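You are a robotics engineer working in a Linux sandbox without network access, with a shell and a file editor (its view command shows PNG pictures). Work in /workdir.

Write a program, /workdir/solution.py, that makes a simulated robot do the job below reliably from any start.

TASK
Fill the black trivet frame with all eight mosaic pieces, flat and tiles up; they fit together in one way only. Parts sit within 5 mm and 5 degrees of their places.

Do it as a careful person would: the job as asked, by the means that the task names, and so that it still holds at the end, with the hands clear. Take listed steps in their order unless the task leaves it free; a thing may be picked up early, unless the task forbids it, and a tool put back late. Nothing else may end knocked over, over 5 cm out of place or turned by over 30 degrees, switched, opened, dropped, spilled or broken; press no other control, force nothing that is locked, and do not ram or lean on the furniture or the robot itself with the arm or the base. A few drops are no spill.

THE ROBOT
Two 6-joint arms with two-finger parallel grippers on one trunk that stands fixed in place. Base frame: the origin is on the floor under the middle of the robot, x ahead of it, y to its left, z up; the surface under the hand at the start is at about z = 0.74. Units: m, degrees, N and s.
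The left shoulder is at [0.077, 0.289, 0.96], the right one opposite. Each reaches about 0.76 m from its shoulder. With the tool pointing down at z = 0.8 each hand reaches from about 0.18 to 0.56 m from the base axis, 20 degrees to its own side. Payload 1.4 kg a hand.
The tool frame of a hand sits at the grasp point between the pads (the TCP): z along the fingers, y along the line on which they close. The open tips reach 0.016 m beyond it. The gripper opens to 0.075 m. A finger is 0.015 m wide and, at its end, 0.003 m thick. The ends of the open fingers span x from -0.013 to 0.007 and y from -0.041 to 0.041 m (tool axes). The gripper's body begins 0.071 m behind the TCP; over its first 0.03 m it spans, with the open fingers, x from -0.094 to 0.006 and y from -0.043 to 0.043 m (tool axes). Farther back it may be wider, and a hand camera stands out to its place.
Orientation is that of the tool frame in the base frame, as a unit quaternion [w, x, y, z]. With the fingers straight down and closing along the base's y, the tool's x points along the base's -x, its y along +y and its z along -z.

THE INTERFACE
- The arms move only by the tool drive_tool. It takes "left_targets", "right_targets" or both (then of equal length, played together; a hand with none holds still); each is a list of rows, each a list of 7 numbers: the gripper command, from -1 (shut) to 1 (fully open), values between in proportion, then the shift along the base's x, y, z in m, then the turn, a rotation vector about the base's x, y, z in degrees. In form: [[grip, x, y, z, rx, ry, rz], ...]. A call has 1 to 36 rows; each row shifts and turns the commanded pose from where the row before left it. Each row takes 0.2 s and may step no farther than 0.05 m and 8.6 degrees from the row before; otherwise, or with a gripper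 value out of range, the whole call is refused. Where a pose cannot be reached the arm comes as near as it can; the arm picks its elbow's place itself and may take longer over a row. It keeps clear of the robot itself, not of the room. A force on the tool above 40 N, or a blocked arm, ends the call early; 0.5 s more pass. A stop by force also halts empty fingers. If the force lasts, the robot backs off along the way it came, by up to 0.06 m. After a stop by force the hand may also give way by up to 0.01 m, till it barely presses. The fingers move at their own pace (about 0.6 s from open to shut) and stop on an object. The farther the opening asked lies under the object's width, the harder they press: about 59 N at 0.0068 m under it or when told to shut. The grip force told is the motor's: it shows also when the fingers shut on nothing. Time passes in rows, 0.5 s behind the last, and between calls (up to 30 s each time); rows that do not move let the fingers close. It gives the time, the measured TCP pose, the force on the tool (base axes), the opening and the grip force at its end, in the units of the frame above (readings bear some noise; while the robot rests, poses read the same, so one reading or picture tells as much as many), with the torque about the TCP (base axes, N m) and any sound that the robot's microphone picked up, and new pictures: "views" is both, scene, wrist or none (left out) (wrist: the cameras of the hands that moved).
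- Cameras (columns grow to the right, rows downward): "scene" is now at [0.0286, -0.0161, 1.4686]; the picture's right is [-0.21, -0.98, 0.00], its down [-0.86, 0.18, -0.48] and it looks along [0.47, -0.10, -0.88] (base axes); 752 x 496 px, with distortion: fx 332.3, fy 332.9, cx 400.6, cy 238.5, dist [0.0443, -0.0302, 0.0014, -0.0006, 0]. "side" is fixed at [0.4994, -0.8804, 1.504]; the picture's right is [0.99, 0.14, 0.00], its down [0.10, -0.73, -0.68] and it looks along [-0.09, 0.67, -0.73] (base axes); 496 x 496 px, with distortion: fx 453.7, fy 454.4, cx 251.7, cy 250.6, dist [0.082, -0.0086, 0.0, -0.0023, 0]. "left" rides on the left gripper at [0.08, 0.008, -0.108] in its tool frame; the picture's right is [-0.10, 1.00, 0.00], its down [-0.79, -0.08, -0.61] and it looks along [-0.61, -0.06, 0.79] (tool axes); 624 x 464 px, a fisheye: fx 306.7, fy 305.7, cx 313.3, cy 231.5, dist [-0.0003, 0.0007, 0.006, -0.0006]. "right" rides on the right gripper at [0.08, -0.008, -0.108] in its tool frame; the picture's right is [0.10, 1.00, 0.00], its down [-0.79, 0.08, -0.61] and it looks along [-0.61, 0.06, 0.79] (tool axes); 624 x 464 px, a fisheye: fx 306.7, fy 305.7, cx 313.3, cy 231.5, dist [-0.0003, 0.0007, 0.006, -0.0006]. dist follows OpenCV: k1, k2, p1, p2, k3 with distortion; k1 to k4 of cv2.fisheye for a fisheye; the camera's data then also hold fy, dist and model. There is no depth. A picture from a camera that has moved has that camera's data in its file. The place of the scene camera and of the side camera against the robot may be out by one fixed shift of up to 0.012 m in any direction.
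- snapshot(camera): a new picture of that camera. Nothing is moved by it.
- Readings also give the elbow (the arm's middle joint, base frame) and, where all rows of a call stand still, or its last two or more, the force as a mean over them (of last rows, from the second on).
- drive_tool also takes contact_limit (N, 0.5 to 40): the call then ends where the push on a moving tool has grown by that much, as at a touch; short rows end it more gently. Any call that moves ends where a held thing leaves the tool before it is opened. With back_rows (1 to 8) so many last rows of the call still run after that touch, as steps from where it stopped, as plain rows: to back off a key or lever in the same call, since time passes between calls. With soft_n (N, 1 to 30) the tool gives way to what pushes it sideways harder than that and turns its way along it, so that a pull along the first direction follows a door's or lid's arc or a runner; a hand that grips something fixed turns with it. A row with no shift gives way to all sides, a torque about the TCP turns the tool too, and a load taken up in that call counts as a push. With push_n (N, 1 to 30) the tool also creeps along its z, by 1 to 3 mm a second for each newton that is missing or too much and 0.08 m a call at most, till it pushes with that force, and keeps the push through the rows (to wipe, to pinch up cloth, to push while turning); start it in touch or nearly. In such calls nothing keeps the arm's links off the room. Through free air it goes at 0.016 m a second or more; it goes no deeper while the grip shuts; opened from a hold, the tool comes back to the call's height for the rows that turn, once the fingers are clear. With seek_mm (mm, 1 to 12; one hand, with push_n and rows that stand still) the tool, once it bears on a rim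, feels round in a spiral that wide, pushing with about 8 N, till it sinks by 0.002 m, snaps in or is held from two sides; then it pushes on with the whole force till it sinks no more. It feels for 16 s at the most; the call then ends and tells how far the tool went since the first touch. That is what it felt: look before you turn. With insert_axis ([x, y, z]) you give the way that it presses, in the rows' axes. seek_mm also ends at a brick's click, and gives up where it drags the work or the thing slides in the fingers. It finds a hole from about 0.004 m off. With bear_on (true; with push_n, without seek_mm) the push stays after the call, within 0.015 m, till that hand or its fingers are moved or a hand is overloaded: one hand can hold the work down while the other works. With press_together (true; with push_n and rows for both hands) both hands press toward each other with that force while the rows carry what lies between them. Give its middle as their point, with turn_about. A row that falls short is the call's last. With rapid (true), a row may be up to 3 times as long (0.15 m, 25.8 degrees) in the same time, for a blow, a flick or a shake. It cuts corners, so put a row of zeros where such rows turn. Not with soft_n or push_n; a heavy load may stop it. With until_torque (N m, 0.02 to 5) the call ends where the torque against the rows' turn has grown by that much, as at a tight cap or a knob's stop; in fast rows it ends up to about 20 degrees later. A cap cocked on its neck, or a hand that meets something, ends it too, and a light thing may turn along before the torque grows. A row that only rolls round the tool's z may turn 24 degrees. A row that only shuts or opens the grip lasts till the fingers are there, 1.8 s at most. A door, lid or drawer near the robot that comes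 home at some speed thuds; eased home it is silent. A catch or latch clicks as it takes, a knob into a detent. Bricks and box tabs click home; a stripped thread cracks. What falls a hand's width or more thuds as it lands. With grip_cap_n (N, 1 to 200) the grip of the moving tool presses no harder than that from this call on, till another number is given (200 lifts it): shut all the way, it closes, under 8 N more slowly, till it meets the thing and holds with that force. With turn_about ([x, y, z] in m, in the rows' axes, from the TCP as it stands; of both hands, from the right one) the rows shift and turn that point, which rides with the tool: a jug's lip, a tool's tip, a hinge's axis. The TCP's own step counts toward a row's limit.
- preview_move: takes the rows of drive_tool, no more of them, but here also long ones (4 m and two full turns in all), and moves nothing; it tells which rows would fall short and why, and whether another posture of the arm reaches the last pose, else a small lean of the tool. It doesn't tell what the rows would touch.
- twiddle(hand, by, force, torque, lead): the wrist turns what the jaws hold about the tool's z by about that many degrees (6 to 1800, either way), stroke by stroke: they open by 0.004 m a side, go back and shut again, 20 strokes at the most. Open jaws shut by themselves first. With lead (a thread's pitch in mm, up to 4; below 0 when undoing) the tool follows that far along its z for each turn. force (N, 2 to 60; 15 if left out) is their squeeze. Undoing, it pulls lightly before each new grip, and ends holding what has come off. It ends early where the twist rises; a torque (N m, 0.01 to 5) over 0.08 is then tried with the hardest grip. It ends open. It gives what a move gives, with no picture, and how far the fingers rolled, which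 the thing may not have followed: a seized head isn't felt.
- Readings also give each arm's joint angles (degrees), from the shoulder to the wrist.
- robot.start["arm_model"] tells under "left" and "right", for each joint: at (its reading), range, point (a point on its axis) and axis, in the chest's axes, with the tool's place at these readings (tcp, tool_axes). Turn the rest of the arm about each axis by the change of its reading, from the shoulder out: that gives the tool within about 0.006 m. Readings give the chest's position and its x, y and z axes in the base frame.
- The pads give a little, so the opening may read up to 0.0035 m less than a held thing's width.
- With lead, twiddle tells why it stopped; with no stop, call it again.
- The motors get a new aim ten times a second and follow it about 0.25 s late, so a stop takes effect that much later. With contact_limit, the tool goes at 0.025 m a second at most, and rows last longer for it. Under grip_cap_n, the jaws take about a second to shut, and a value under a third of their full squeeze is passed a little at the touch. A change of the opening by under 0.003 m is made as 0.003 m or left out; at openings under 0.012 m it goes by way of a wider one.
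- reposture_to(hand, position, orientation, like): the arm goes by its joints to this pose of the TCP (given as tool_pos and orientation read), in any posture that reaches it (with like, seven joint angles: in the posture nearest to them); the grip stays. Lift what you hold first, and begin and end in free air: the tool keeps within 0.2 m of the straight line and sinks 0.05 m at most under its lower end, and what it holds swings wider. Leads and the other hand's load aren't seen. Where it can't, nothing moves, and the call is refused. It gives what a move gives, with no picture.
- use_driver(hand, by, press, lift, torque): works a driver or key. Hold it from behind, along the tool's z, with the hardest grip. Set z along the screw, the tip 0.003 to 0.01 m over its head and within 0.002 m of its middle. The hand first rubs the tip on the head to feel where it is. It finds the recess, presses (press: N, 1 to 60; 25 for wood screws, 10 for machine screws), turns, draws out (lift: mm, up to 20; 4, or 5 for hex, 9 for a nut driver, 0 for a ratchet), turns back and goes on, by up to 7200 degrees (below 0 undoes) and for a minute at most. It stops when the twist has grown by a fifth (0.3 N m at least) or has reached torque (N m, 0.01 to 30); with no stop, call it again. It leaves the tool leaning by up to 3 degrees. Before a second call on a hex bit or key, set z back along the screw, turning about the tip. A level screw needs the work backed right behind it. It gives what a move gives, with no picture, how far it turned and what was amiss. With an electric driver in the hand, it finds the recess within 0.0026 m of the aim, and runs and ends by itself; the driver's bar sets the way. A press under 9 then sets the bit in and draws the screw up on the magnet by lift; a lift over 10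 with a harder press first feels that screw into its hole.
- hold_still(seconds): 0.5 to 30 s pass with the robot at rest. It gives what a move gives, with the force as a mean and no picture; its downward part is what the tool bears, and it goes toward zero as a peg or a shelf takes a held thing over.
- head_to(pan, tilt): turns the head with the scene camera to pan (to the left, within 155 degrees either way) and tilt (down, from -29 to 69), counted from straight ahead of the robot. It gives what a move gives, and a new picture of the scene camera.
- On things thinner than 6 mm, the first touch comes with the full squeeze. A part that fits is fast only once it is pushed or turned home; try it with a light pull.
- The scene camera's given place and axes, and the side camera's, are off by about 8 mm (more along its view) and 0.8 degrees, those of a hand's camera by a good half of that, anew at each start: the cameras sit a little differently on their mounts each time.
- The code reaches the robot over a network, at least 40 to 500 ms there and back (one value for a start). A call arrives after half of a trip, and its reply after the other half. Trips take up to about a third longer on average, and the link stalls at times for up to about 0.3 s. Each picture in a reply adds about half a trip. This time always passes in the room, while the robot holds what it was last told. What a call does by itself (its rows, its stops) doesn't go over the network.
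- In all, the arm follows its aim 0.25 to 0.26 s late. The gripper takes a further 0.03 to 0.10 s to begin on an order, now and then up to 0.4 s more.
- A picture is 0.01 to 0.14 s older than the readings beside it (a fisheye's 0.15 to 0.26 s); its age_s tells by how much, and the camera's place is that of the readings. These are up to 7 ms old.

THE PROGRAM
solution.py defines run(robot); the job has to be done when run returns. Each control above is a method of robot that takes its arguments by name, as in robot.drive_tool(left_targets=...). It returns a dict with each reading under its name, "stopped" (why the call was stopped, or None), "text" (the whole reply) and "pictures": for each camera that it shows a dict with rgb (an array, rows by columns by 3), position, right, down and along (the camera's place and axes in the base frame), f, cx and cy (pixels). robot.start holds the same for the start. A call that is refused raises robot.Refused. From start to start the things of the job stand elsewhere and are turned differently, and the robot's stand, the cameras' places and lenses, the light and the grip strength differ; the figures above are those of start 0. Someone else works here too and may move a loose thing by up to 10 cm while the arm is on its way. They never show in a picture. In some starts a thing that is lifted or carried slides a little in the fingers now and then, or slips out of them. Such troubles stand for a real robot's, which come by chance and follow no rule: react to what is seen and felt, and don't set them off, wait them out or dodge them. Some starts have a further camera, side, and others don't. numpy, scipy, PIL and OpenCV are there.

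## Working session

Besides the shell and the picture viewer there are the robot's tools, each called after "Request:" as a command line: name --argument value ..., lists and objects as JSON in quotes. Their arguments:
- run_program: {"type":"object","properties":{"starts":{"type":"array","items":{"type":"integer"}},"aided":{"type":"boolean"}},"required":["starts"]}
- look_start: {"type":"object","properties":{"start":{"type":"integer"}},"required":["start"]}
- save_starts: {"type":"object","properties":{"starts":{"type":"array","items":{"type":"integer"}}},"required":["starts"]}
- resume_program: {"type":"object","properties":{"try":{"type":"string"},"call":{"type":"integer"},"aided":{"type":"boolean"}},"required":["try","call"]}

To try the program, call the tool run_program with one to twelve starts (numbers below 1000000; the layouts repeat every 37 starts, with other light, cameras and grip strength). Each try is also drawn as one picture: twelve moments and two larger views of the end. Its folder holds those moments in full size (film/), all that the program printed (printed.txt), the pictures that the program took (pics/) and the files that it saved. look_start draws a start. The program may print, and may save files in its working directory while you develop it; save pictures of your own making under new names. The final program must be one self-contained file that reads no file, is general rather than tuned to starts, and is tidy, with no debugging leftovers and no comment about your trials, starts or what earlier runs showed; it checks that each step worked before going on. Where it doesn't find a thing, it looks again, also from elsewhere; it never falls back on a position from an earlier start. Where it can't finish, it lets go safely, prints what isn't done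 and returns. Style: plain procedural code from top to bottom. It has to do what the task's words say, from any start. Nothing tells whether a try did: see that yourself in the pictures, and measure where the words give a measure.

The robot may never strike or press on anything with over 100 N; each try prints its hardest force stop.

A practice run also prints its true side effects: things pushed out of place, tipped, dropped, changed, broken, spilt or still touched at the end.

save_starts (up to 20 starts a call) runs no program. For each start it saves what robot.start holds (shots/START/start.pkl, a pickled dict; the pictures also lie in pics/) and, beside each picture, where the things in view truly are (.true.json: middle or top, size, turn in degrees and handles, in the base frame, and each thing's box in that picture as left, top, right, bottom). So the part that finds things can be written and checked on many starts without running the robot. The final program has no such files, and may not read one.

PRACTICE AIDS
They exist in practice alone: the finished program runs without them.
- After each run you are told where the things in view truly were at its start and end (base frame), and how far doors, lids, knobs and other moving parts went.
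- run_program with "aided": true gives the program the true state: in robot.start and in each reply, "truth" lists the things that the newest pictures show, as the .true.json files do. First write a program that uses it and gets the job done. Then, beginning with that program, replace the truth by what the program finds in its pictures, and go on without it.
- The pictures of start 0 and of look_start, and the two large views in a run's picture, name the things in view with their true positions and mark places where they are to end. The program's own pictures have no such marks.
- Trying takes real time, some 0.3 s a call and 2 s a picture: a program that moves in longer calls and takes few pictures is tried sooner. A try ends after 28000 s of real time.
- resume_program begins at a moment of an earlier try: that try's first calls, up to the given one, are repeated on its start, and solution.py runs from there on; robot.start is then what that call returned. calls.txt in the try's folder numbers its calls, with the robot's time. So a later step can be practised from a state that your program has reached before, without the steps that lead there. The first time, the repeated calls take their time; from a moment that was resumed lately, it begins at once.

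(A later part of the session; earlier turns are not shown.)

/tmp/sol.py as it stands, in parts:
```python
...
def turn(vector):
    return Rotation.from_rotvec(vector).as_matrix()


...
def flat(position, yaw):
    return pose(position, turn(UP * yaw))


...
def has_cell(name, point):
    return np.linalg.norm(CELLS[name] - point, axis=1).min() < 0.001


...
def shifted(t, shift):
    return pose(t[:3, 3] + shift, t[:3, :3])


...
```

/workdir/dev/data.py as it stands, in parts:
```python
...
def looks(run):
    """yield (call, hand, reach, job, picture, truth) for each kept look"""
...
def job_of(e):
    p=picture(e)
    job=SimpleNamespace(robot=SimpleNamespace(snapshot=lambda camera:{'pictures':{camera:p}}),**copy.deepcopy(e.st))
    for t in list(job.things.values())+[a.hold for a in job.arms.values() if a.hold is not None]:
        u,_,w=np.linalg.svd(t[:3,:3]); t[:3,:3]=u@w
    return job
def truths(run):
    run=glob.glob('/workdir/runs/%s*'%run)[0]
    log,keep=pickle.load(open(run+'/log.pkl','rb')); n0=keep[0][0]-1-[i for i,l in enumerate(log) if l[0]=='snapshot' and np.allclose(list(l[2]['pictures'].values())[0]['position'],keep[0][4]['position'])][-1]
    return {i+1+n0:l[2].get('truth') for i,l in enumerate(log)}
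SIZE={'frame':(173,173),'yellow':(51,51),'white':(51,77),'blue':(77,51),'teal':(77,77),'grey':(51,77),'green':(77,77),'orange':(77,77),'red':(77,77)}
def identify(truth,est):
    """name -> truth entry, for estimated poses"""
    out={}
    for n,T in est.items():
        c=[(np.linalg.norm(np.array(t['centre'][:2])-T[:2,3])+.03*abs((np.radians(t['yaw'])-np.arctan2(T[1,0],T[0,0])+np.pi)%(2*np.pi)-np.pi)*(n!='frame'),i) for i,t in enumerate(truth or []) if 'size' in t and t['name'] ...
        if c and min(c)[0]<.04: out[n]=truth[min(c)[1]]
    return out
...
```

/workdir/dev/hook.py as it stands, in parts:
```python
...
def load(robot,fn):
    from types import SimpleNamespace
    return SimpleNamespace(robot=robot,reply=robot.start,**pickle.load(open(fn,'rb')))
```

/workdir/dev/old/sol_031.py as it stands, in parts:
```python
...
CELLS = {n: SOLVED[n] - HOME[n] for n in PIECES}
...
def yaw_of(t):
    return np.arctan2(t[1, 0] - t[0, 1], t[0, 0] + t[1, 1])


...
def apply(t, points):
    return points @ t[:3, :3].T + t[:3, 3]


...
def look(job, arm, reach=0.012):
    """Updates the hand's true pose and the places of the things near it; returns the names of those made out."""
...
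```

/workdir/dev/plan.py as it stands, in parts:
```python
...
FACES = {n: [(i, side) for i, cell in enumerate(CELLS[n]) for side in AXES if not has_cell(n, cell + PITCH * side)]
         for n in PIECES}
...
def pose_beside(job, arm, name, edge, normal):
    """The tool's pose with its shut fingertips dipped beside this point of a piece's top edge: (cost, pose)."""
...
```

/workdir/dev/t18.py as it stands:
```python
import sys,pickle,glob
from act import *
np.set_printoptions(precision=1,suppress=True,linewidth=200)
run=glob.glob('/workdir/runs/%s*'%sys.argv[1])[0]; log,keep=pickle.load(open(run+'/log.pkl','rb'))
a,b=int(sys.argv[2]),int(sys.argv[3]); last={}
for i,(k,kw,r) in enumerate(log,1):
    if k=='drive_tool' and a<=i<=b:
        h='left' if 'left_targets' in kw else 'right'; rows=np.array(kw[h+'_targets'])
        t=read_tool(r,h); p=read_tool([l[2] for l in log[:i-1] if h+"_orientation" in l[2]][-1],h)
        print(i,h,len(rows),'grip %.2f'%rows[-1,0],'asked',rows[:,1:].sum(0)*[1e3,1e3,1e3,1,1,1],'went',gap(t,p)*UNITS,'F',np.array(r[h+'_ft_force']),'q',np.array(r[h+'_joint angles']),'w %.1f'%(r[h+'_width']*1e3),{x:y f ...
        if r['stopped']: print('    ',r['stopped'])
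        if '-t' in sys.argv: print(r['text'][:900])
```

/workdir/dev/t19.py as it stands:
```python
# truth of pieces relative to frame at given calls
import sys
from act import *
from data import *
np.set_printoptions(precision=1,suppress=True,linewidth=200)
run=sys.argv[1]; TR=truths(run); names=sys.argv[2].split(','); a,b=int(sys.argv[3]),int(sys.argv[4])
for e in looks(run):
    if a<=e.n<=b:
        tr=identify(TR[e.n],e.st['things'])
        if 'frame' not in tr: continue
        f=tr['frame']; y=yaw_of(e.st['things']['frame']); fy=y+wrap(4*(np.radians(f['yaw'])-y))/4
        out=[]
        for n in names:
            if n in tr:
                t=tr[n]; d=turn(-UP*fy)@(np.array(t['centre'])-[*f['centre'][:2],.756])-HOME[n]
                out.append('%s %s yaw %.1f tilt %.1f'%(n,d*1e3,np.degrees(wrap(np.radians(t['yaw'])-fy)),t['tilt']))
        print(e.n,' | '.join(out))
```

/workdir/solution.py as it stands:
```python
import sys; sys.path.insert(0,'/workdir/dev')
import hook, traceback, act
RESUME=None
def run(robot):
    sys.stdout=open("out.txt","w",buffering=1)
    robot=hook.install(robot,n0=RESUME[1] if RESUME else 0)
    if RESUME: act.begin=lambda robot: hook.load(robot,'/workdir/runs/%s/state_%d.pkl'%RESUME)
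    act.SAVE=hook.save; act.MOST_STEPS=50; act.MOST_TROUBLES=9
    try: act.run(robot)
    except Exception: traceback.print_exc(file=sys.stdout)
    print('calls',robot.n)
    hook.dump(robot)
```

Request:
run_program --starts '[323,324,325,326,327,328,329,330,331,332,333,334]' --aided true

```text
start 323: the program ran to its end; ended at 425 s after 251 calls; force stops 0; side effects: none; picture: runs/034_start323/film.png
truly, at the start (base frame, m): trivet frame middle [0.471, -0.064, 0.747], turned -97.0 degrees; mosaic piece middle [0.326, -0.227, 0.748], turned -28.0 degrees; mosaic piece middle [0.328, 0.302, 0.748], turned -128.0 degrees; mosaic piece middle [0.414, -0.376, 0.748], turned 132.0 degrees; mosaic piece middle [0.423, 0.155, 0.748], turned 126.0 degrees; mosaic piece middle [0.429, -0.227, 0.748], turned -77.0 degrees; mosaic piece middle [0.556, 0.228, 0.748], turned -54.0 degrees; mosaic piece middle [0.558, -0.458, 0.748], turned 28.0 degrees; mosaic piece middle [0.301, 0.055, 0.748], turned 86.0 degrees
truly, at the end (base frame, m): trivet frame middle [0.471, -0.064, 0.747], turned -97.0 degrees; mosaic piece middle [0.443, -0.087, 0.756], turned 173.0 degrees; mosaic piece middle [0.525, -0.058, 0.756], turned 173.0 degrees; mosaic piece middle [0.502, -0.12, 0.756], turned 173.0 degrees; mosaic piece middle [0.464, -0.024, 0.756], turned 172.0 degrees; mosaic piece middle [0.425, -0.018, 0.756], turned 173.0 degrees; mosaic piece middle [0.515, -0.031, 0.756], turned 173.0 degrees; mosaic piece middle [0.483, -0.078, 0.756], turned 173.0 degrees; mosaic piece middle [0.428, -0.097, 0.756], turned 173.0 degrees
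truly, parts that move: gift carton back top flap turns from 90 (shut) to 0 (open) degrees: 0 at the start, 0 to 0 on the way, 0 at the end

start 324: the program ran to its end; ended at 125 s after 59 calls; force stops 0; side effects: none; picture: runs/034_start324/film.png
truly, at the start (base frame, m): trivet frame middle [0.417, -0.308, 0.747], turned -82.0 degrees; mosaic piece middle [0.57, -0.411, 0.748], turned -90.0 degrees; mosaic piece middle [0.686, 0.049, 0.748], turned -121.0 degrees; mosaic piece middle [0.475, -0.646, 0.748], turned 178.0 degrees; mosaic piece middle [0.381, -0.116, 0.748], turned 145.0 degrees; mosaic piece middle [0.572, -0.283, 0.748], turned -17.0 degrees; mosaic piece middle [0.464, 0.165, 0.748], turned 140.0 degrees; mosaic piece middle [0.752, -0.545, 0.748], turned -147.0 degrees; mosaic piece middle [0.519, -0.071, 0.748], turned -15.0 degrees
truly, at the end (base frame, m): trivet frame middle [0.417, -0.308, 0.747], turned -82.0 degrees; mosaic piece middle [0.57, -0.411, 0.748], turned -90.0 degrees; mosaic piece middle [0.784, 0.063, 0.748], turned -151.0 degrees; mosaic piece middle [0.475, -0.646, 0.748], turned 178.0 degrees; mosaic piece middle [0.381, -0.116, 0.748], turned 145.0 degrees; mosaic piece middle [0.572, -0.283, 0.748], turned -17.0 degrees; mosaic piece middle [0.464, 0.165, 0.748], turned 140.0 degrees; mosaic piece middle [0.752, -0.545, 0.748], turned -147.0 degrees; mosaic piece middle [0.519, -0.071, 0.748], turned -15.0 degrees
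truly, parts that move: gift carton back top flap turns from 90 (shut) to 0 (open) degrees: 0 at the start, 0 to 0 on the way, 0 at the end; gift carton right top flap turns from 90 (shut) to 0 (open) degrees: -0 at the start, -0 to -0 on the way, -0 at the end; gift carton back wall turns from 90 (shut) to 0 (open) degrees: 178 at the start, 178 to 178 on the way, 178 at the end; gift carton right wall turns from 90 (shut) to 0 (open) degrees: 2 at the start, 2 to 2 on the way, 2 at the end

start 325: the program ran to its end; ended at 457 s after 256 calls; force stops 0; side effects: none; picture: runs/034_start325/film.png
truly, at the start (base frame, m): trivet frame middle [0.48, -0.151, 0.747], turned -88.0 degrees; mosaic piece middle [0.306, -0.029, 0.748], turned 149.0 degrees; mosaic piece middle [0.338, 0.101, 0.748], turned -89.0 degrees; mosaic piece middle [0.425, -0.541, 0.748], turned -70.0 degrees; mosaic piece middle [0.503, 0.208, 0.748], turned 98.0 degrees; mosaic piece middle [0.321, -0.204, 0.748], turned -13.0 degrees; mosaic piece middle [0.35, 0.255, 0.748], turned -175.0 degrees; mosaic piece middle [0.465, -0.363, 0.748], turned -18.0 degrees; mosaic piece middle [0.446, 0.05, 0.748], turned 135.0 degrees
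truly, at the end (base frame, m): trivet frame middle [0.48, -0.151, 0.747], turned -88.0 degrees; mosaic piece middle [0.456, -0.177, 0.756], turned -178.0 degrees; mosaic piece middle [0.533, -0.136, 0.756], turned -178.0 degrees; mosaic piece middle [0.52, -0.2, 0.756], turned -178.0 degrees; mosaic piece middle [0.467, -0.113, 0.756], turned -178.0 degrees; mosaic piece middle [0.428, -0.114, 0.756], turned -178.0 degrees; mosaic piece middle [0.519, -0.111, 0.756], turned -178.0 degrees; mosaic piece middle [0.494, -0.163, 0.756], turned -178.0 degrees; mosaic piece middle [0.443, -0.191, 0.756], turned -178.0 degrees
truly, parts that move: gift carton front top flap turns from 90 (shut) to 0 (open) degrees: 0 at the start, 0 to 0 on the way, 0 at the end; gift carton left top flap turns from 90 (shut) to 0 (open) degrees: 0 at the start, 0 to 0 on the way, 0 at the end; gift carton back top flap turns from 90 (shut) to 0 (open) degrees: 0 at the start, 0 to 0 on the way, 0 at the end

start 326: the program ran to its end; ended at 251 s after 68 calls; force stops 0; side effects: none; picture: runs/034_start326/film.png
truly, at the start (base frame, m): trivet frame middle [0.519, -0.057, 0.747], turned -2.0 degrees; mosaic piece middle [0.357, -0.071, 0.748], turned -36.0 degrees; mosaic piece middle [0.668, 0.192, 0.748], turned -160.0 degrees; mosaic piece middle [0.391, -0.223, 0.748], turned -119.0 degrees; mosaic piece middle [0.523, 0.153, 0.748], turned -96.0 degrees; mosaic piece middle [0.374, -0.451, 0.748], turned -66.0 degrees; mosaic piece middle [0.41, 0.274, 0.748], turned -4.0 degrees; mosaic piece middle [0.561, -0.299, 0.748], turned -97.0 degrees; mosaic piece middle [0.407, 0.111, 0.748], turned 141.0 degrees
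truly, at the end (base frame, m): trivet frame middle [0.519, -0.057, 0.747], turned -2.0 degrees; mosaic piece middle [0.357, -0.071, 0.748], turned -36.0 degrees; mosaic piece middle [0.766, 0.199, 0.748], turned -157.0 degrees; mosaic piece middle [0.391, -0.223, 0.748], turned -119.0 degrees; mosaic piece middle [0.523, 0.153, 0.748], turned -96.0 degrees; mosaic piece middle [0.374, -0.451, 0.748], turned -66.0 degrees; mosaic piece middle [0.41, 0.274, 0.748], turned -4.0 degrees; mosaic piece middle [0.561, -0.299, 0.748], turned -97.0 degrees; mosaic piece middle [0.407, 0.111, 0.748], turned 141.0 degrees
truly, parts that move: gift carton back top flap turns from 90 (shut) to 0 (open) degrees: 0 at the start, 0 to 0 on the way, 0 at the end; gift carton back wall turns from 90 (shut) to 0 (open) degrees: 178 at the start, 178 to 178 on the way, 178 at the end; gift carton back bottom flap turns from 90 (shut) to 0 (open) degrees: 0 at the start, 0 to 0 on the way, 0 at the end

start 327: the program ran to its end; ended at 612 s after 304 calls; force stops 0; side effects: none; picture: runs/034_start327/film.png
truly, at the start (base frame, m): trivet frame middle [0.509, -0.117, 0.747], turned 46.0 degrees; mosaic piece middle [0.358, -0.311, 0.748], turned 86.0 degrees; mosaic piece middle [0.468, 0.269, 0.748], turned -62.0 degrees; mosaic piece middle [0.434, -0.538, 0.748], turned -45.0 degrees; mosaic piece middle [0.365, 0.106, 0.748], turned -148.0 degrees; mosaic piece middle [0.573, -0.32, 0.748], turned -76.0 degrees; mosaic piece middle [0.62, 0.215, 0.748], turned 121.0 degrees; mosaic piece middle [0.577, -0.429, 0.748], turned 2.0 degrees; mosaic piece middle [0.499, 0.096, 0.748], turned -121.0 degrees
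truly, at the end (base frame, m): trivet frame middle [0.509, -0.117, 0.747], turned 46.0 degrees; mosaic piece middle [0.508, -0.081, 0.756], turned 45.0 degrees; mosaic piece middle [0.482, -0.165, 0.756], turned 45.0 degrees; mosaic piece middle [0.446, -0.11, 0.756], turned 46.0 degrees; mosaic piece middle [0.546, -0.137, 0.756], turned 46.0 degrees; mosaic piece middle [0.573, -0.108, 0.756], turned 45.0 degrees; mosaic piece middle [0.509, -0.173, 0.756], turned 45.0 degrees; mosaic piece middle [0.492, -0.119, 0.756], turned 46.0 degrees; mosaic piece middle [0.509, -0.063, 0.756], turned 45.0 degrees
truly, parts that move: gift carton back top flap turns from 90 (shut) to 0 (open) degrees: 0 at the start, 0 to 0 on the way, 0 at the end; gift carton front top flap turns from 90 (shut) to 0 (open) degrees: 0 at the start, 0 to 0 on the way, 0 at the end; gift carton left top flap turns from 90 (shut) to 0 (open) degrees: 0 at the start, 0 to 0 on the way, 0 at the end

start 328: the program ran to its end; ended at 666 s after 343 calls; force stops 0; side effects: none; picture: runs/034_start328/film.png
truly, at the start (base frame, m): trivet frame middle [0.58, -0.132, 0.747], turned 1.0 degrees; mosaic piece middle [0.44, -0.294, 0.748], turned -116.0 degrees; mosaic piece middle [0.561, 0.281, 0.748], turned 122.0 degrees; mosaic piece middle [0.448, -0.498, 0.748], turned -56.0 degrees; mosaic piece middle [0.504, 0.034, 0.748], turned -162.0 degrees; mosaic piece middle [0.744, -0.437, 0.748], turned 168.0 degrees; mosaic piece middle [0.432, 0.176, 0.748], turned 21.0 degrees; mosaic piece middle [0.64, -0.292, 0.748], turned 68.0 degrees; mosaic piece middle [0.414, -0.146, 0.748], turned -49.0 degrees
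truly, at the end (base frame, m): trivet frame middle [0.58, -0.132, 0.747], turned 1.0 degrees; mosaic piece middle [0.554, -0.157, 0.756], turned 180.0 degrees; mosaic piece middle [0.632, -0.119, 0.756], turned -179.0 degrees; mosaic piece middle [0.617, -0.183, 0.756], turned -180.0 degrees; mosaic piece middle [0.567, -0.093, 0.756], turned -180.0 degrees; mosaic piece middle [0.528, -0.093, 0.756], turned 180.0 degrees; mosaic piece middle [0.618, -0.094, 0.756], turned -179.0 degrees; mosaic piece middle [0.592, -0.145, 0.756], turned 180.0 degrees; mosaic piece middle [0.54, -0.17, 0.756], turned -179.0 degrees
truly, parts that move: gift carton back top flap turns from 90 (shut) to 0 (open) degrees: 0 at the start, 0 to 0 on the way, 0 at the end; gift carton front top flap turns from 90 (shut) to 0 (open) degrees: 0 at the start, 0 to 0 on the way, 0 at the end; gift carton left top flap turns from 90 (shut) to 0 (open) degrees: 0 at the start, 0 to 0 on the way, 0 at the end

start 329: the program ran to its end; ended at 821 s after 461 calls; force stops 0; side effects: none; picture: runs/034_start329/film.png
truly, at the start (base frame, m): trivet frame middle [0.596, -0.083, 0.747], turned 173.0 degrees; mosaic piece middle [0.424, -0.184, 0.748], turned 167.0 degrees; mosaic piece middle [0.56, 0.231, 0.748], turned 131.0 degrees; mosaic piece middle [0.472, -0.442, 0.748], turned 108.0 degrees; mosaic piece middle [0.439, 0.081, 0.748], turned -170.0 degrees; mosaic piece middle [0.602, -0.416, 0.748], turned 40.0 degrees; mosaic piece middle [0.741, 0.225, 0.748], turned -48.0 degrees; mosaic piece middle [0.557, -0.266, 0.748], turned 85.0 degrees; mosaic piece middle [0.411, -0.085, 0.748], turned -63.0 degrees
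truly, at the end (base frame, m): trivet frame middle [0.596, -0.083, 0.747], turned 173.0 degrees; mosaic piece middle [0.573, -0.055, 0.756], turned 83.0 degrees; mosaic piece middle [0.602, -0.137, 0.756], turned 83.0 degrees; mosaic piece middle [0.54, -0.115, 0.756], turned 83.0 degrees; mosaic piece middle [0.635, -0.076, 0.756], turned 83.0 degrees; mosaic piece middle [0.64, -0.038, 0.756], turned 83.0 degrees; mosaic piece middle [0.628, -0.127, 0.756], turned 83.0 degrees; mosaic piece middle [0.581, -0.095, 0.756], turned 83.0 degrees; mosaic piece middle [0.562, -0.04, 0.756], turned 83.0 degrees
truly, parts that move: gift carton back top flap turns from 90 (shut) to 0 (open) degrees: 0 at the start, 0 to 0 on the way, 0 at the end; gift carton back wall turns from 90 (shut) to 0 (open) degrees: 178 at the start, 178 to 178 on the way, 178 at the end; gift carton right top flap turns from 90 (shut) to 0 (open) degrees: -0 at the start, -0 to -0 on the way, -0 at the end; gift carton right wall turns from 90 (shut) to 0 (open) degrees: 2 at the start, 2 to 2 on the way, 2 at the end

start 330: the program ran to its end; ended at 513 s after 245 calls; force stops 0; side effects: none; picture: runs/034_start330/film.png
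truly, at the start (base frame, m): trivet frame middle [0.424, -0.097, 0.747], turned -37.0 degrees; mosaic piece middle [0.513, -0.31, 0.748], turned 84.0 degrees; mosaic piece middle [0.623, 0.298, 0.748], turned -177.0 degrees; mosaic piece middle [0.579, -0.506, 0.748], turned 161.0 degrees; mosaic piece middle [0.407, 0.102, 0.748], turned 17.0 degrees; mosaic piece middle [0.608, -0.024, 0.748], turned -35.0 degrees; mosaic piece middle [0.468, 0.289, 0.748], turned 100.0 degrees; mosaic piece middle [0.421, -0.297, 0.748], turned 102.0 degrees; mosaic piece middle [0.545, 0.104, 0.748], turned 159.0 degrees
truly, at the end (base frame, m): trivet frame middle [0.424, -0.097, 0.747], turned -37.0 degrees; mosaic piece middle [0.428, -0.133, 0.756], turned -128.0 degrees; mosaic piece middle [0.445, -0.048, 0.756], turned -127.0 degrees; mosaic piece middle [0.487, -0.098, 0.756], turned -127.0 degrees; mosaic piece middle [0.385, -0.084, 0.756], turned -128.0 degrees; mosaic piece middle [0.361, -0.114, 0.756], turned -127.0 degrees; mosaic piece middle [0.417, -0.044, 0.756], turned -127.0 degrees; mosaic piece middle [0.441, -0.095, 0.756], turned -128.0 degrees; mosaic piece middle [0.429, -0.151, 0.756], turned -127.0 degrees

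start 331: the program ran to its end; ended at 554 s after 321 calls; force stops 0; side effects: none; picture: runs/034_start331/film.png
truly, at the start (base frame, m): trivet frame middle [0.522, -0.138, 0.747], turned 8.0 degrees; mosaic piece middle [0.371, -0.327, 0.748], turned 98.0 degrees; mosaic piece middle [0.457, 0.225, 0.748], turned -119.0 degrees; mosaic piece middle [0.47, -0.411, 0.748], turned 170.0 degrees; mosaic piece middle [0.351, -0.227, 0.748], turned 14.0 degrees; mosaic piece middle [0.593, -0.306, 0.748], turned -5.0 degrees; mosaic piece middle [0.496, 0.032, 0.748], turned -71.0 degrees; mosaic piece middle [0.662, -0.441, 0.748], turned 93.0 degrees; mosaic piece middle [0.387, 0.099, 0.748], turned -100.0 degrees
truly, at the end (base frame, m): trivet frame middle [0.522, -0.138, 0.747], turned 8.0 degrees; mosaic piece middle [0.5, -0.166, 0.756], turned -172.0 degrees; mosaic piece middle [0.571, -0.118, 0.756], turned -172.0 degrees; mosaic piece middle [0.566, -0.184, 0.756], turned -172.0 degrees; mosaic piece middle [0.503, -0.102, 0.756], turned -172.0 degrees; mosaic piece middle [0.465, -0.106, 0.756], turned -172.0 degrees; mosaic piece middle [0.554, -0.095, 0.756], turned -172.0 degrees; mosaic piece middle [0.536, -0.149, 0.756], turned -172.0 degrees; mosaic piece middle [0.488, -0.182, 0.756], turned -172.0 degrees
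truly, parts that move: gift carton front top flap turns from 90 (shut) to 0 (open) degrees: 0 at the start, 0 to 0 on the way, 0 at the end; gift carton left top flap turns from 90 (shut) to 0 (open) degrees: 0 at the start, 0 to 0 on the way, 0 at the end

start 332: the program ran to its end; ended at 887 s after 417 calls; force stops 0; side effects: none; picture: runs/034_start332/film.png
truly, at the start (base frame, m): trivet frame middle [0.542, -0.248, 0.747], turned 78.0 degrees; mosaic piece middle [0.456, -0.506, 0.748], turned -159.0 degrees; mosaic piece middle [0.595, 0.0, 0.748], turned 21.0 degrees; mosaic piece middle [0.437, -0.665, 0.748], turned -97.0 degrees; mosaic piece middle [0.373, -0.313, 0.748], turned 159.0 degrees; mosaic piece middle [0.557, -0.452, 0.748], turned -39.0 degrees; mosaic piece middle [0.556, 0.117, 0.748], turned 27.0 degrees; mosaic piece middle [0.668, -0.62, 0.748], turned -96.0 degrees; mosaic piece middle [0.434, 0.035, 0.748], turned 54.0 degrees
truly, at the end (base frame, m): trivet frame middle [0.542, -0.248, 0.747], turned 78.0 degrees; mosaic piece middle [0.511, -0.268, 0.756], turned 168.0 degrees; mosaic piece middle [0.595, -0.246, 0.756], turned 168.0 degrees; mosaic piece middle [0.568, -0.306, 0.756], turned 168.0 degrees; mosaic piece middle [0.537, -0.208, 0.756], turned 168.0 degrees; mosaic piece middle [0.5, -0.199, 0.756], turned 168.0 degrees; mosaic piece middle [0.588, -0.219, 0.756], turned 168.0 degrees; mosaic piece middle [0.551, -0.263, 0.756], turned 168.0 degrees; mosaic piece middle [0.495, -0.277, 0.756], turned 168.0 degrees
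truly, parts that move: gift carton right top flap turns from 90 (shut) to 0 (open) degrees: -0 at the start, -0 to -0 on the way, -0 at the end; gift carton back top flap turns from 90 (shut) to 0 (open) degrees: 0 at the start, 0 to 0 on the way, 0 at the end; gift carton left top flap turns from 90 (shut) to 0 (open) degrees: 0 at the start, 0 to 0 on the way, 0 at the end

start 333: the program ran to its end; ended at 429 s after 262 calls; force stops 0; side effects: none; picture: runs/034_start333/film.png
truly, at the start (base frame, m): trivet frame middle [0.391, -0.188, 0.747], turned 169.0 degrees; mosaic piece middle [0.431, -0.568, 0.748], turned 58.0 degrees; mosaic piece middle [0.456, 0.129, 0.748], turned 4.0 degrees; mosaic piece middle [0.449, -0.356, 0.748], turned 7.0 degrees; mosaic piece middle [0.551, -0.19, 0.748], turned -172.0 degrees; mosaic piece middle [0.56, -0.389, 0.748], turned 147.0 degrees; mosaic piece middle [0.321, 0.059, 0.748], turned 177.0 degrees; mosaic piece middle [0.599, -0.555, 0.748], turned 101.0 degrees; mosaic piece middle [0.355, 0.244, 0.748], turned -103.0 degrees
truly, at the end (base frame, m): trivet frame middle [0.391, -0.188, 0.747], turned 169.0 degrees; mosaic piece middle [0.362, -0.208, 0.756], turned 170.0 degrees; mosaic piece middle [0.446, -0.184, 0.756], turned 170.0 degrees; mosaic piece middle [0.419, -0.244, 0.756], turned 170.0 degrees; mosaic piece middle [0.386, -0.148, 0.756], turned 170.0 degrees; mosaic piece middle [0.348, -0.14, 0.756], turned 170.0 degrees; mosaic piece middle [0.437, -0.157, 0.756], turned 170.0 degrees; mosaic piece middle [0.402, -0.202, 0.756], turned 170.0 degrees; mosaic piece middle [0.346, -0.218, 0.756], turned 170.0 degrees
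truly, parts that move: gift carton left top flap turns from 90 (shut) to 0 (open) degrees: 0 at the start, 0 to 0 on the way, 0 at the end; gift carton front top flap turns from 90 (shut) to 0 (open) degrees: 0 at the start, 0 to 0 on the way, 0 at the end

start 334: the program ran to its end; ended at 516 s after 267 calls; force stops 1, the hardest at 40 N; side effects: none; picture: runs/034_start334/film.png
truly, at the start (base frame, m): trivet frame middle [0.408, -0.164, 0.747], turned -81.0 degrees; mosaic piece middle [0.468, -0.318, 0.748], turned -9.0 degrees; mosaic piece middle [0.558, 0.206, 0.748], turned -44.0 degrees; mosaic piece middle [0.367, -0.474, 0.748], turned 158.0 degrees; mosaic piece middle [0.309, 0.009, 0.748], turned 88.0 degrees; mosaic piece middle [0.649, -0.428, 0.748], turned -96.0 degrees; mosaic piece middle [0.396, 0.213, 0.748], turned 93.0 degrees; mosaic piece middle [0.537, -0.473, 0.748], turned -159.0 degrees; mosaic piece middle [0.43, 0.049, 0.748], turned 53.0 degrees
truly, at the end (base frame, m): trivet frame middle [0.408, -0.164, 0.747], turned -81.0 degrees; mosaic piece middle [0.386, -0.193, 0.756], turned -170.0 degrees; mosaic piece middle [0.457, -0.141, 0.756], turned -171.0 degrees; mosaic piece middle [0.453, -0.208, 0.756], turned -171.0 degrees; mosaic piece middle [0.389, -0.127, 0.756], turned -170.0 degrees; mosaic piece middle [0.349, -0.134, 0.756], turned -172.0 degrees; mosaic piece middle [0.44, -0.118, 0.756], turned -171.0 degrees; mosaic piece middle [0.421, -0.173, 0.756], turned -170.0 degrees; mosaic piece middle [0.375, -0.208, 0.756], turned -171.0 degrees
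truly, parts that move: gift carton left wall turns from 90 (shut) to 0 (open) degrees: 2 at the start, 2 to 2 on the way, 2 at the end; gift carton left top flap turns from 90 (shut) to 0 (open) degrees: 0 at the start, 0 to 0 on the way, 0 at the end
```

```bash
cd /workdir; for s in 324 326; do echo == $s; grep -v "survey\|held" runs/034_start$s/out.txt | cut -c1-130 | head -32; done; echo; grep -B6 -A6 "!call.*\(40\|above\|blocked\)" runs/034_start334/out.txt | grep -v " look \| held " | cut -c1-190; grep -c blocked runs/034*/out.txt | tr '\n' ' '
```

```text
== 324
[1] mount left [-5.1 -7.4 -0.1  0.2 -0.  -0. ] 0.93
[2] mount right [ 6.6 -1.6 -7.4 -0.   0.   0.1] 0.83
--- saved at call 5 clock 10.7 placed 0
[7] look frame 87/0.99 teal 60/0.99 grey 60/0.96
[7] quarter [15.3 16.9 15.7 17. ]
--- saved at call 7 clock 17.6 placed 0
[10] look red 60/0.98 white 48/1.00
[10] plan white left 23 lean 40 cost 12.4 [0.4 0. ]
--- saved at call 10 clock 30.3 placed 0
[10] plan white left 23 lean 40 cost 12.4 [0.4 0. ]
[12] look red 43/1.00
[13] look red 43/1.00 white 48/0.89
Trouble: no grip on white
--- saved at call 13 clock 33.9 placed 0
[15] look red 59/0.97 white 48/0.92
[18] look white 36/0.92
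[20] look white 46/0.94
[23]   push white at [ 0.2  0.   0.8 -0.1  0.1 -0.2] by [ 9.  34.9  0. ] tool z [ 79.2 -27.7 -54.5]
[24]   pushed [ 7.  37.3 -5.8  0.3  0.8  0.3]
[26] look white 32/0.97
--- saved at call 26 clock 58.7 placed 0
[29] look red 60/0.97 white 48/0.99
[32] look white 47/1.00
[34] look white 37/1.00
[36]   push white at [ 0.  -0.3  1.  -0.2  0.3  0.3] by [6.8 9.9 0. ] tool z [ 80.1 -24.8 -54.5]
[37]   pushed [ 6.7 10.5  1.5 -0.1 -0.2  0.5]
[39] look white 36/1.00
--- saved at call 39 clock 87.7 placed 0
[42] look red 56/0.94 white 48/1.00
Trouble: the fingertips cannot get at white
--- saved at call 42 clock 97.9 placed 0
[44] look red 58/0.98 white 48/0.99
== 326
[1] mount left [-2.  -2.9 -2.6 -0.3  0.1  0.2] 0.91
[2] mount right [ 2.   1.6 -2.9 -0.2 -0.1  0. ] 0.92
--- saved at call 5 clock 10.8 placed 0
[7] look frame 81/1.00 red 60/1.00 teal 59/0.89
[7] quarter [22.2 23.1 20.3 22.3]
--- saved at call 7 clock 21.3 placed 0
[7] plan white left 35 lean 40 cost 12.9 direct
[10] look white 48/0.98
[10] plan white left 35 lean 40 cost 12.5 direct
[12] look 
[13] look white 41/0.94
[13]   pick miss [100.1   1.2 -27.4   0.2   0.2   3.1]
Trouble: white is no longer where it was
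--- saved at call 13 clock 39.9 placed 0
[15] look frame 23/1.00 white 48/0.98
[18] look white 44/1.00
Trouble: the fingertips cannot get at white
--- saved at call 18 clock 56.7 placed 0
[21] look frame 26/1.00 white 48/0.98
[24] look white 44/0.99
Trouble: the fingertips cannot get at white
--- saved at call 24 clock 80.0 placed 0
[27] look frame 25/1.00 white 48/0.99
[30] look white 44/0.99
Trouble: the fingertips cannot get at white
--- saved at call 30 clock 103.0 placed 0
[33] look frame 25/1.00 white 48/0.99
[36] look white 44/1.00
Trouble: the fingertips cannot get at white
--- saved at call 36 clock 125.9 placed 0
[39] look frame 25/1.00 white 48/0.98
[42] look white 44/1.00

[84] plan orange right 43 lean 14 cost 2.7 direct
[88] plan orange right 43 lean 14 cost 2.6 direct
[90]   pick miss [ -1.7   0.  -26.4  -0.3   0.   -0.2]
[93]   at grasp [ 0.3  1.   0.3 -0.4 -0.1  0. ]
   !call 94 drive_tool stopped in row 1 (right hand): the force on the tool passed its limit at 40 N (the readings are from after the []
Trouble: missed the grip on orange
--- saved at call 96 clock 179.3 placed 3
[96] plan orange right 44 lean 22 cost 3.0 direct
[98] plan orange right 44 lean 22 cost 3.0 direct
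runs/034_start323/out.txt:0 runs/034_start324/out.txt:0 runs/034_start325/out.txt:0 runs/034_start326/out.txt:0 runs/034_start327/out.txt:0 runs/034_start328/out.txt:0 runs/034_start329/out.txt:2 runs/034_start330/out.txt:0 runs/034_start331/out.txt:0 runs/034_start332/out.txt:0 runs/034_start333/out.txt:0 runs/034_start334/out.txt:0 
```

View /workdir/runs/034_start324/film.png

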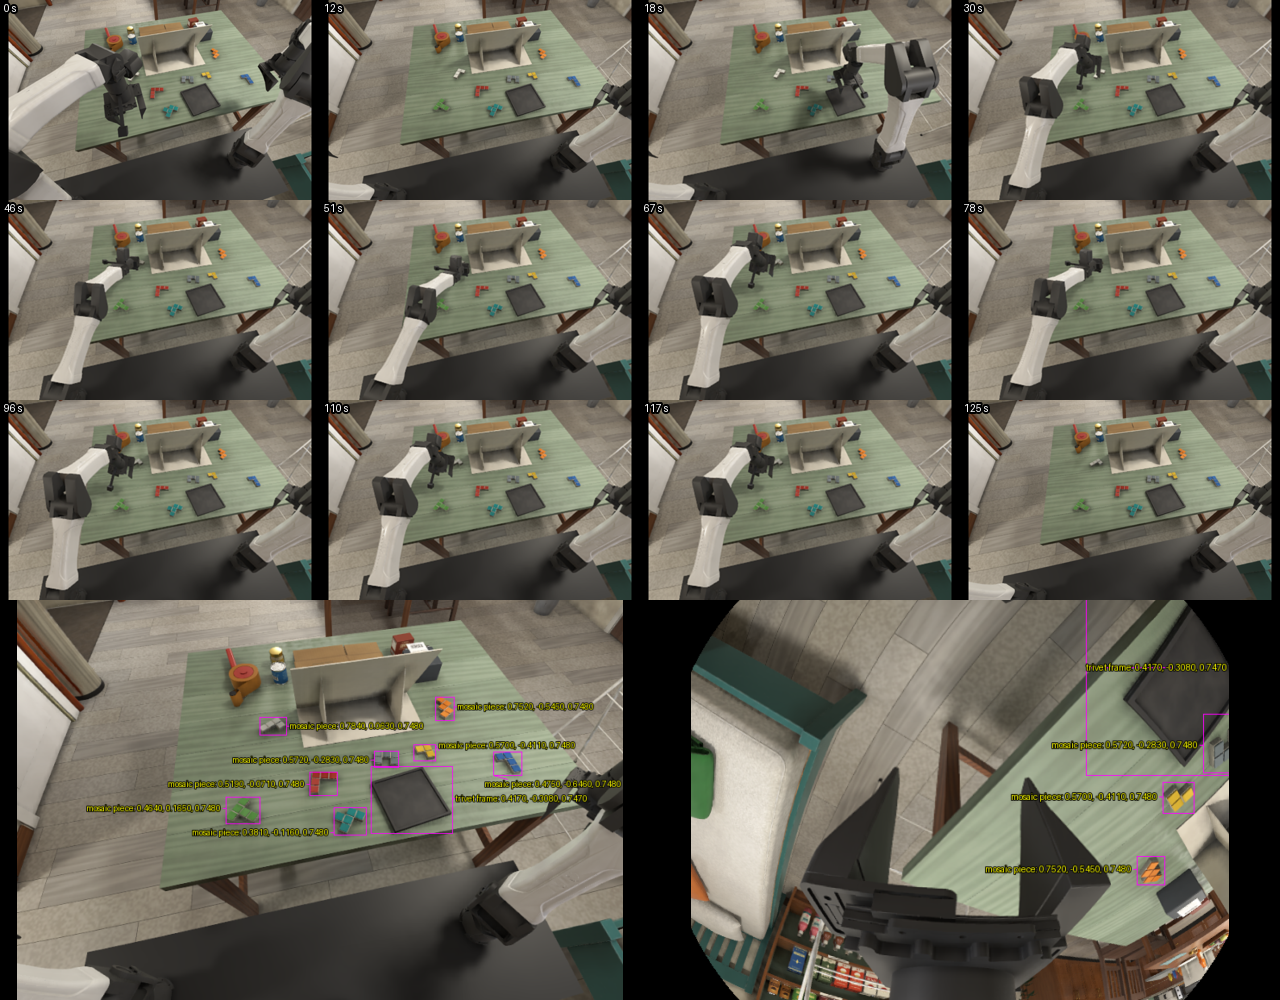

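```bash
cd /workdir/dev && cp old/sol_031.py ../solution.py && cat t26.py; cat > t31.py <<'EOF'
import sys
from act import *
import data
np.set_printoptions(precision=1,suppress=True,linewidth=200)
run=sys.argv[1]; TR=data.truths(run)
for e in data.looks(run):
    if str(e.n) not in sys.argv[3:]: continue
    name=sys.argv[2]
    job=data.job_of(e); a=job.arms[e.hand]; look(job,a,e.reach)
    p=job.things[name]; tr=data.identify(TR[e.n],job.things).get(name)
    print(e.n,'map',p[:2,3]*1e3,'%.0f'%np.degrees(yaw_of(p)),'truth',tr and (tr['centre'],tr['yaw']),'err',a.error*UNITS,'cells r',np.linalg.norm((apply(p,CELLS[name])-a.axis)[:,:2],axis=1)*1e3)
EOF
python t31.py 034_start324 white 15 18 26 29 39 42; python t31.py 034_start326 white 15 18 21 24; python t18.py 034_start334 91 96 | cut -c1-200; python t19.py 034_start334 orange 88 99; grep -A8 "^\[88\] plan" ../runs/034_start334/out.txt | cut -c1-150
```

```text
# offline test of the drag planner on random far poses
import sys,pickle,importlib,time
import act; from act import *
import plan as P
np.set_printoptions(precision=1,suppress=True,linewidth=200)
def sim(seed,dist,verbose=False):
    rng=np.random.default_rng(seed)
    run,c,hand,b0,b1=[('028_start65',162,'right',-.45,-.3),('028_start70',113,'left',-.2,.1)][seed%2]
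    job=SimpleNamespace(**pickle.load(open('/workdir/runs/%s/state_%d.pkl'%(run,c),'rb'))); arm=job.arms[hand]
    old='orange' if seed%2==0 else 'green'; name=PIECES[(seed//2)%8]
    if dist==28: job=SimpleNamespace(**pickle.load(open('/workdir/runs/028_start65/state_162.pkl','rb'))); arm=job.arms['right']; name=old='orange'; arm.error=rng.normal(0,1,6)*[0,0,.004,.03,.03,.035]
    job.things={n:t for n,t in job.things.items() if n not in(old,name)}; job.placed=[n for n in job.placed if n!=name]
    while True:
        b=rng.uniform(b0,b1); yaw=rng.uniform(0,6.283); p=arm.axis+[dist*np.cos(b),dist*np.sin(b),TABLE_Z]
        job.things[name]=flat(p,yaw) if dist<1 else flat(np.array([.752,-.545,TABLE_Z])+rng.normal(0,.005,3)*[1,1,0],np.radians(-147+rng.normal(0,2)))
        if dist>1: break
        if room_at(job,name,apply(job.things[name],CELLS[name])).min()>0.005: break
    d=lambda: np.linalg.norm((apply(job.things[name],CELLS[name])-arm.axis)[:,:2],axis=1)*1e3
    d0=d()
    for k in range(10):
        if np.isfinite(reach_cost(arm,job.things[name]@GRIPS[name][0])).any(): return k,name,d0.min(),d0.mean(),'ok'
        try: tool,stroke=P.choose_push(job,arm,name,P.into_reach)
        except Trouble: return k,name,d0.min(),d0.mean(),'stuck %.0f'%d().min()
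        # truth: the lowest finger points meet the piece
        f=apply(tool,SHUT_FINGERS); f=f[f[:,2]<TABLE_Z+PIECE_H]; place=job.things[name]
        loc=np.abs(apply(inverse(place),f)[:,None,:2]-CELLS[name][:,:2]).max(-1); i,j=np.unravel_index(loc.argmin(),loc.shape)
        rel=apply(inverse(place),f[i])-CELLS[name][j]; side=AXES[(AXES@rel).argmax()]
        start=apply(place,CELLS[name][j]+side*(PIECE_HALF+TIP_RADIUS+STAND_OFF))+rng.normal(0,.0018,3)
        fa=P.FRICTION_ANGLE; P.FRICTION_ANGLE=rng.uniform(.25,.65); L=np.linalg.norm(stroke)
        tr=P.slid(name,place,start[None],(turn(UP*rng.normal(0,.05))@stroke/L)[None])[0]; P.FRICTION_ANGLE=fa
        n=int(round(L/PUSH_STEP)); ok=np.cumsum(room_at(job,name,tr).min(-1)<-0.006)==0; n=max(1,min(n,ok.sum())); cells=tr[n-1]
        a,b=CELLS[name][-1]-CELLS[name][0],cells[-1]-cells[0]; yaw=np.arctan2(b[1],b[0])-np.arctan2(a[1],a[0])
        job.things[name]=flat(cells[0]-turn(UP*yaw)@CELLS[name][0],yaw)
        if verbose: print('  ',stroke*1e3,d(),'room %.0f'%(room_at(job,name,cells).min()*1e3))
    return 10,name,d0.min(),d0.mean(),'slow %.0f'%d().min()
if __name__=='__main__':
    for dist in map(float,sys.argv[2:]):
        t=time.time(); R=[sim(s,dist) for s in range(int(sys.argv[1]))]
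        print(dist,'ok %d/%d'%(sum(r[4]=='ok' for r in R),len(R)),'pushes',[r[0] for r in R if r[4]=='ok'],'%.0fs'%(time.time()-t))
        print('   ',['%d %s %d %.0f %s'%(s,r[1],r[0],r[2],r[4]) for s,r in enumerate(R) if r[4]!='ok'],flush=True)
15 map [764.9  40.1] -124 truth ([0.77, 0.046, 0.748], -123.0) err [ 0.   0.  -3.  -2.1  0.5  2.1] cells r [773.6 779.8 754.7 729.6]
18 map [771.4  43.3] -124 truth ([0.77, 0.046, 0.748], -123.0) err [ 0.   0.  -4.5 -2.3  0.5  0.1] cells r [778.4 784.8 759.7 734.7]
26 map [785.8  57.5] -142 truth ([0.781, 0.06, 0.748], -145.0) err [ 0.   0.  -6.9 -2.8  0.5  5.7] cells r [780.2 794.1 772.4 751. ]
29 map [778.3  62.7] -144 truth ([0.781, 0.06, 0.748], -145.0) err [ 0.   0.  -3.1 -2.1  0.3  4.6] cells r [770.3 785.2 764.2 743.5]
39 map [788.3  59.8] -148 truth ([0.784, 0.063, 0.748], -151.0) err [ 0.   0.  -6.4 -3.3  1.4  5.7] cells r [779.2 795.3 775.2 755.5]
42 map [783.3  67.2] -149 truth ([0.784, 0.063, 0.748], -151.0) err [ 0.   0.  -2.9 -2.3  0.2  5.6] cells r [771.6 788.1 768.4 749.1]
15 map [762.7 193.2] -160 truth ([0.766, 0.199, 0.748], -157.0) err [ 0.   0.   2.4 -0.7 -0.9 -2.3] cells r [712.5 734.9 722.2 710.3]
18 map [772.1 196.3] -160 truth ([0.766, 0.199, 0.748], -157.0) err [ 0.   0.   5.2 -0.4 -0.6 -1.7] cells r [721.1 743.6 731.1 719.3]
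21 map [763.3 191. ] -160 truth ([0.766, 0.199, 0.748], -157.0) err [ 0.   0.   3.  -0.7 -0.9 -2. ] cells r [713.4 735.8 723.1 711.1]
24 map [772.3 196.3] -160 truth ([0.766, 0.199, 0.748], -157.0) err [ 0.   0.   5.5 -0.4 -0.6 -1.8] cells r [721.3 743.7 731.3 719.5]
91 right 4 grip 0.79 asked [  0.7   1.4 -12.2   0.    0.    0.1] went [ -1.6   1.2 -14.1   0.1   0.1   0. ] F [ 1.5 -1.8  1.7] q [-22.9  60.6   0.   58.   48.6  76.1 -43.2] w 67.0 {}
92 right 4 grip 0.79 asked [  0.   0. -12.   0.  -0.   0.] went [  0.4   0.  -10.1  -0.1  -0.1  -0. ] F [-0.7  0.2  1.4] q [-22.9  61.5   0.   58.7  46.9  76.1 -43.2] w 67.0 {'contact_limit': 14}
93 right 2 grip 0.79 asked [-0.4 -0.8 -1.5 -0.2  0.  -0.1] went [-1.1 -0.4 -2.5  0.1  0.  -0.1] F [-2.1  0.3  2. ] q [-22.9  61.5   0.   59.2  46.5  76.1 -43.2] w 67.0 {'contact_limit': 14}
94 right 2 grip -1.00 asked [0. 0. 0. 0. 0. 0.] went [ 0.3 -0.3  0.3 -0.4 -0.1  0.1] F [ 0.7  0.8 -0.2] q [-22.9  61.5   0.   59.2  46.4  76.3 -43.2] w 55.8 {}
     stopped in row 1 (right hand): the force on the tool passed its limit at 40 N (the readings are from after the stop); the commanded pose is now the measured one
95 right 2 grip 0.63 asked [0. 0. 0. 0. 0. 0.] went [ 0.1  0.2 -0.1 -0.   0.1  0.1] F [-1.4  1.1  0.3] q [-22.9  61.5   0.   59.2  46.4  76.3 -43.2] w 61.4 {}
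96 right 8 grip 0.63 asked [ 0. -0. 45. -0.  0. -0.] went [-0.4 -0.4 42.8  0.  -0.1 -0.1] F [-2.5  1.4 -0.7] q [-22.9  58.2   0.   55.6  53.3  76.3 -43.2] w 61.4 {}
88 orange [-66.1 312.4  -8. ] yaw 12.0 tilt 0.0
90 orange [-66.1 312.4  -8. ] yaw 12.0 tilt 0.0
98 orange [-66.4 310.4  -8. ] yaw 13.0 tilt 0.0
[88] plan orange right 43 lean 14 cost 2.6 direct
[90] look yellow 36/0.96 orange 60/0.96 grey 60/0.98
[90]   pick miss [ -1.7   0.  -26.4  -0.3   0.   -0.2]
[93]   at grasp [ 0.3  1.   0.3 -0.4 -0.1  0. ]
   !call 94 drive_tool stopped in row 1 (right hand): the force on the tool passed its limit at 40 N (the readings are from after the []
Trouble: missed the grip on orange
--- saved at call 96 clock 179.3 placed 3
[96] plan orange right 44 lean 22 cost 3.0 direct
[98] look yellow 36/0.94 orange 60/0.96 grey 60/0.98
```

```bash
cd /workdir/dev && cat > t32.py <<'EOF'
# farthest face point that pose_beside reaches, by the angle of the face's normal from straight outward
import pickle,sys
from act import *
import plan as P
job=SimpleNamespace(**pickle.load(open('/workdir/runs/034_start326/state_18.pkl','rb'))); arm=job.arms['left']; arm.error*=0
job.ground=job.ground*0+1
print('links',arm.upper,arm.fore,arm.shoulder)
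for th in (0,30,45,60,75,90,120):
    lo,hi=0.6,0.8; best=None
    for _ in range(9):
        d=(lo+hi)/2; n=turn(UP*np.radians(th))@[1,0,0]; edge=arm.axis+[d,0,TABLE_Z+PIECE_H]
        side=AXES[0]; cell=[CELLS['white'][i] for i,s in FACES['white'] if s@side>.9 and not has_cell('white',CELLS['white'][i]-PITCH*side)][0]
        place=flat([0,0,0],np.radians(th)); place=shifted(place,edge-apply(place,cell+PIECE_HALF*side+PIECE_H*UP))
        job.things={'white':place}; c,t=P.pose_beside(job,arm,'white',edge,n)
        if t is None: hi=d
        else: lo=d; best=(c,t)
    print(th,'%.0f'%(lo*1e3),'cost %.1f lean %.0f'%(best[0],np.degrees(np.arccos(-best[1][2,2]))),np.round(best[1][:3,0],2))
EOF
python t32.py; python - <<'EOF'
import json,glob,numpy as np
from data import SIZE
ax=np.array([[0.06,0.3],[0.06,-0.3]]); D=[]
for s in range(37):
    T=json.load(open(glob.glob('/workdir/shots/%d/pics/*scene*.true.json'%s)[0])); T=T if isinstance(T,list) else list(T.values())[0]
    P=[t['centre'][:2] for t in T if t['name']=='mosaic piece']
    if len(P)==8: D.append(P)
D=np.array(D); a=np.linspace(0,6.283,72); M=0.1*np.stack([np.cos(a),np.sin(a)],1)
r=np.linalg.norm((D[:,:,None]+M)[...,None,:]-ax,axis=-1).min(-1)
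print(len(D),'order y w b F U T W V')
for lim in (0.70,0.72,0.74,0.76,0.78): print(lim,np.round((r>lim).mean((0,2))*100,1))
EOF
cd ../runs; grep -h "no longer\|no grip\|lost sight" 02[5-9]*/out.txt 03[24]*/out.txt 031*/printed.txt | sort | uniq -c | sort -rn | head -12; ls -d 02[5-9]* 03[124]* | wc -l
```

```text
links 0.2640224611657121 0.25223625829765234 [0.02   0.9599]
0 720 cost 4.3 lean 57 [-0.  1. -0.]
30 714 cost 4.9 lean 53 [-0.  1. -0.]
45 716 cost 5.2 lean 53 [-0.  1. -0.]
60 719 cost 5.4 lean 53 [-0.  1. -0.]
75 729 cost 6.1 lean 57 [-0.  1. -0.]
90 734 cost 5.6 lean 57 [-0.  1. -0.]
120 734 cost 2.0 lean 53 [-0. -1. -0.]
     11 Trouble: lost sight of frame
     10 Trouble: white is no longer where it was
      8 Trouble: lost sight of green
      4 Trouble: green is no longer where it was
      3 Trouble: red is no longer where it was
      2 Trouble: teal is no longer where it was
      2 Trouble: grey is no longer where it was
      1 Trouble: orange is no longer where it was
      1 Trouble: no grip on white
72Traceback (most recent call last):
  File "<stdin>", line 6, in <module>
TypeError: 'float' object is not iterable
```

```bash
cd /workdir/dev && cat > t33.py <<'EOF'
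import pickle,numpy as np,json,glob
ax=np.array([[0.06,0.3],[0.06,-0.3]]); D=[]
for s in range(37):
    T=json.load(open(glob.glob('/workdir/shots/%d/pics/*scene*.true.json'%s)[0]))
    T=T if isinstance(T,list) else [v for v in T.values() if isinstance(v,list) and v and isinstance(v[0],dict)][0]
    P=[t['centre'][:2] for t in T if t['name']=='mosaic piece']
    if len(P)==8: D.append(P)
D=np.array(D); a=np.linspace(0,6.283,72); M=0.1*np.stack([np.cos(a),np.sin(a)],1)
r=np.linalg.norm((D[:,:,None]+M)[...,None,:]-ax,axis=-1).min(-1)
print(len(D),'order y w b F U T W V')
for lim in (0.68,0.70,0.72,0.74,0.76,0.78): print(lim,np.round((r>lim).mean((0,2))*100,1))
# jumps of loose pieces in aided logs
for run in sorted(glob.glob('/workdir/runs/02[5-9]*')+glob.glob('/workdir/runs/03[24]*')):
    log,keep=pickle.load(open(run+'/log.pkl','rb')); s=int(run.split('start')[1])%37
    T=json.load(open(glob.glob('/workdir/shots/%d/pics/*scene*.true.json'%s)[0]))
    T=T if isinstance(T,list) else [v for v in T.values() if isinstance(v,list) and v and isinstance(v[0],dict)][0]
    P=[t for t in T if t['name']=='mosaic piece']; done=False
    for i,(k,kw,r) in enumerate(log):
        for t in r.get('truth') or []:
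            if t['name']!='mosaic piece' or done or abs(t['centre'][2]-.748)>.001: continue
            d=[np.linalg.norm(np.subtract(t['centre'],p['centre'])[:2]) for p in P]
            if min(d)<0.004: continue
            c=[j for j,p in enumerate(P) if np.allclose(p['size'],t['size'],atol=.002) and 0.03<d[j]<0.105 and abs((p['yaw']-t['yaw']+180)%360-180)<25]
            held=any(kk[0]<=i+1 and any(a.held==['yellow','white','blue','teal','grey','green','orange','red'][j] for a in kk[3]['arms'].values()) for kk in keep for j in c[:1])
            if c and not held:
                j=c[0]; r0,r1=[np.linalg.norm(np.array(x['centre'][:2])-ax,axis=1).min() for x in (P[j],t)]
                print(run[-12:],i+1,'ywbFUTWV'[j],'%.0f mm  r %.0f->%.0f'%(d[j]*1e3,r0*1e3,r1*1e3),end=' | '); done=True
EOF
python t33.py | fold -w 220
```

```text
37 order y w b F U T W V
0.68 [2.5 5.1 0.  0.  3.9 1.5 5.6 3.6]
0.7 [1.2 3.2 0.  0.  2.6 1.3 4.  1.3]
0.72 [0.  1.5 0.  0.  1.4 1.1 2.7 0.3]
0.74 [0.  0.9 0.  0.  1.1 0.9 2.3 0. ]
0.76 [0.  0.4 0.  0.  0.8 0.7 1.9 0. ]
0.78 [0.  0.  0.  0.  0.6 0.3 1.4 0. ]
s/025_start2 168 U 72 mm  r 406->473 | /026_start14 10 w 95 mm  r 456->373 | /026_start15 231 V 75 mm  r 611->638 | s/026_start5 53 T 95 mm  r 444->464 | s/026_start8 59 T 59 mm  r 310->262 | /027_start20 115 W 97 mm  r 
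494->413 | /027_start24 11 w 56 mm  r 536->483 | /027_start27 190 V 56 mm  r 344->399 | /027_start29 75 F 99 mm  r 452->542 | /028_start32 203 U 78 mm  r 698->620 | /028_start35 11 w 92 mm  r 404->415 | /028_start69 173 
U 82 mm  r 698->616 | /028_start70 56 T 65 mm  r 685->741 | /028_start73 144 W 67 mm  r 687->624 | 029_start102 142 W 44 mm  r 734->691 | 029_start107 69 T 81 mm  r 685->610 | 029_start139 157 W 38 mm  r 734->700 | 029_s
tart176 181 W 59 mm  r 734->678 | /029_start65 207 W 80 mm  r 734->682 | /029_start70 63 T 80 mm  r 685->612 | 034_start324 11 w 84 mm  r 674->754 | 034_start326 11 w 98 mm  r 618->713 | 034_start328 191 U 80 mm  r 698->
618 | 034_start329 70 T 80 mm  r 685->612 | 034_start331 27 V 79 mm  r 384->423 | 034_start332 192 W 69 mm  r 687->622 | 
```

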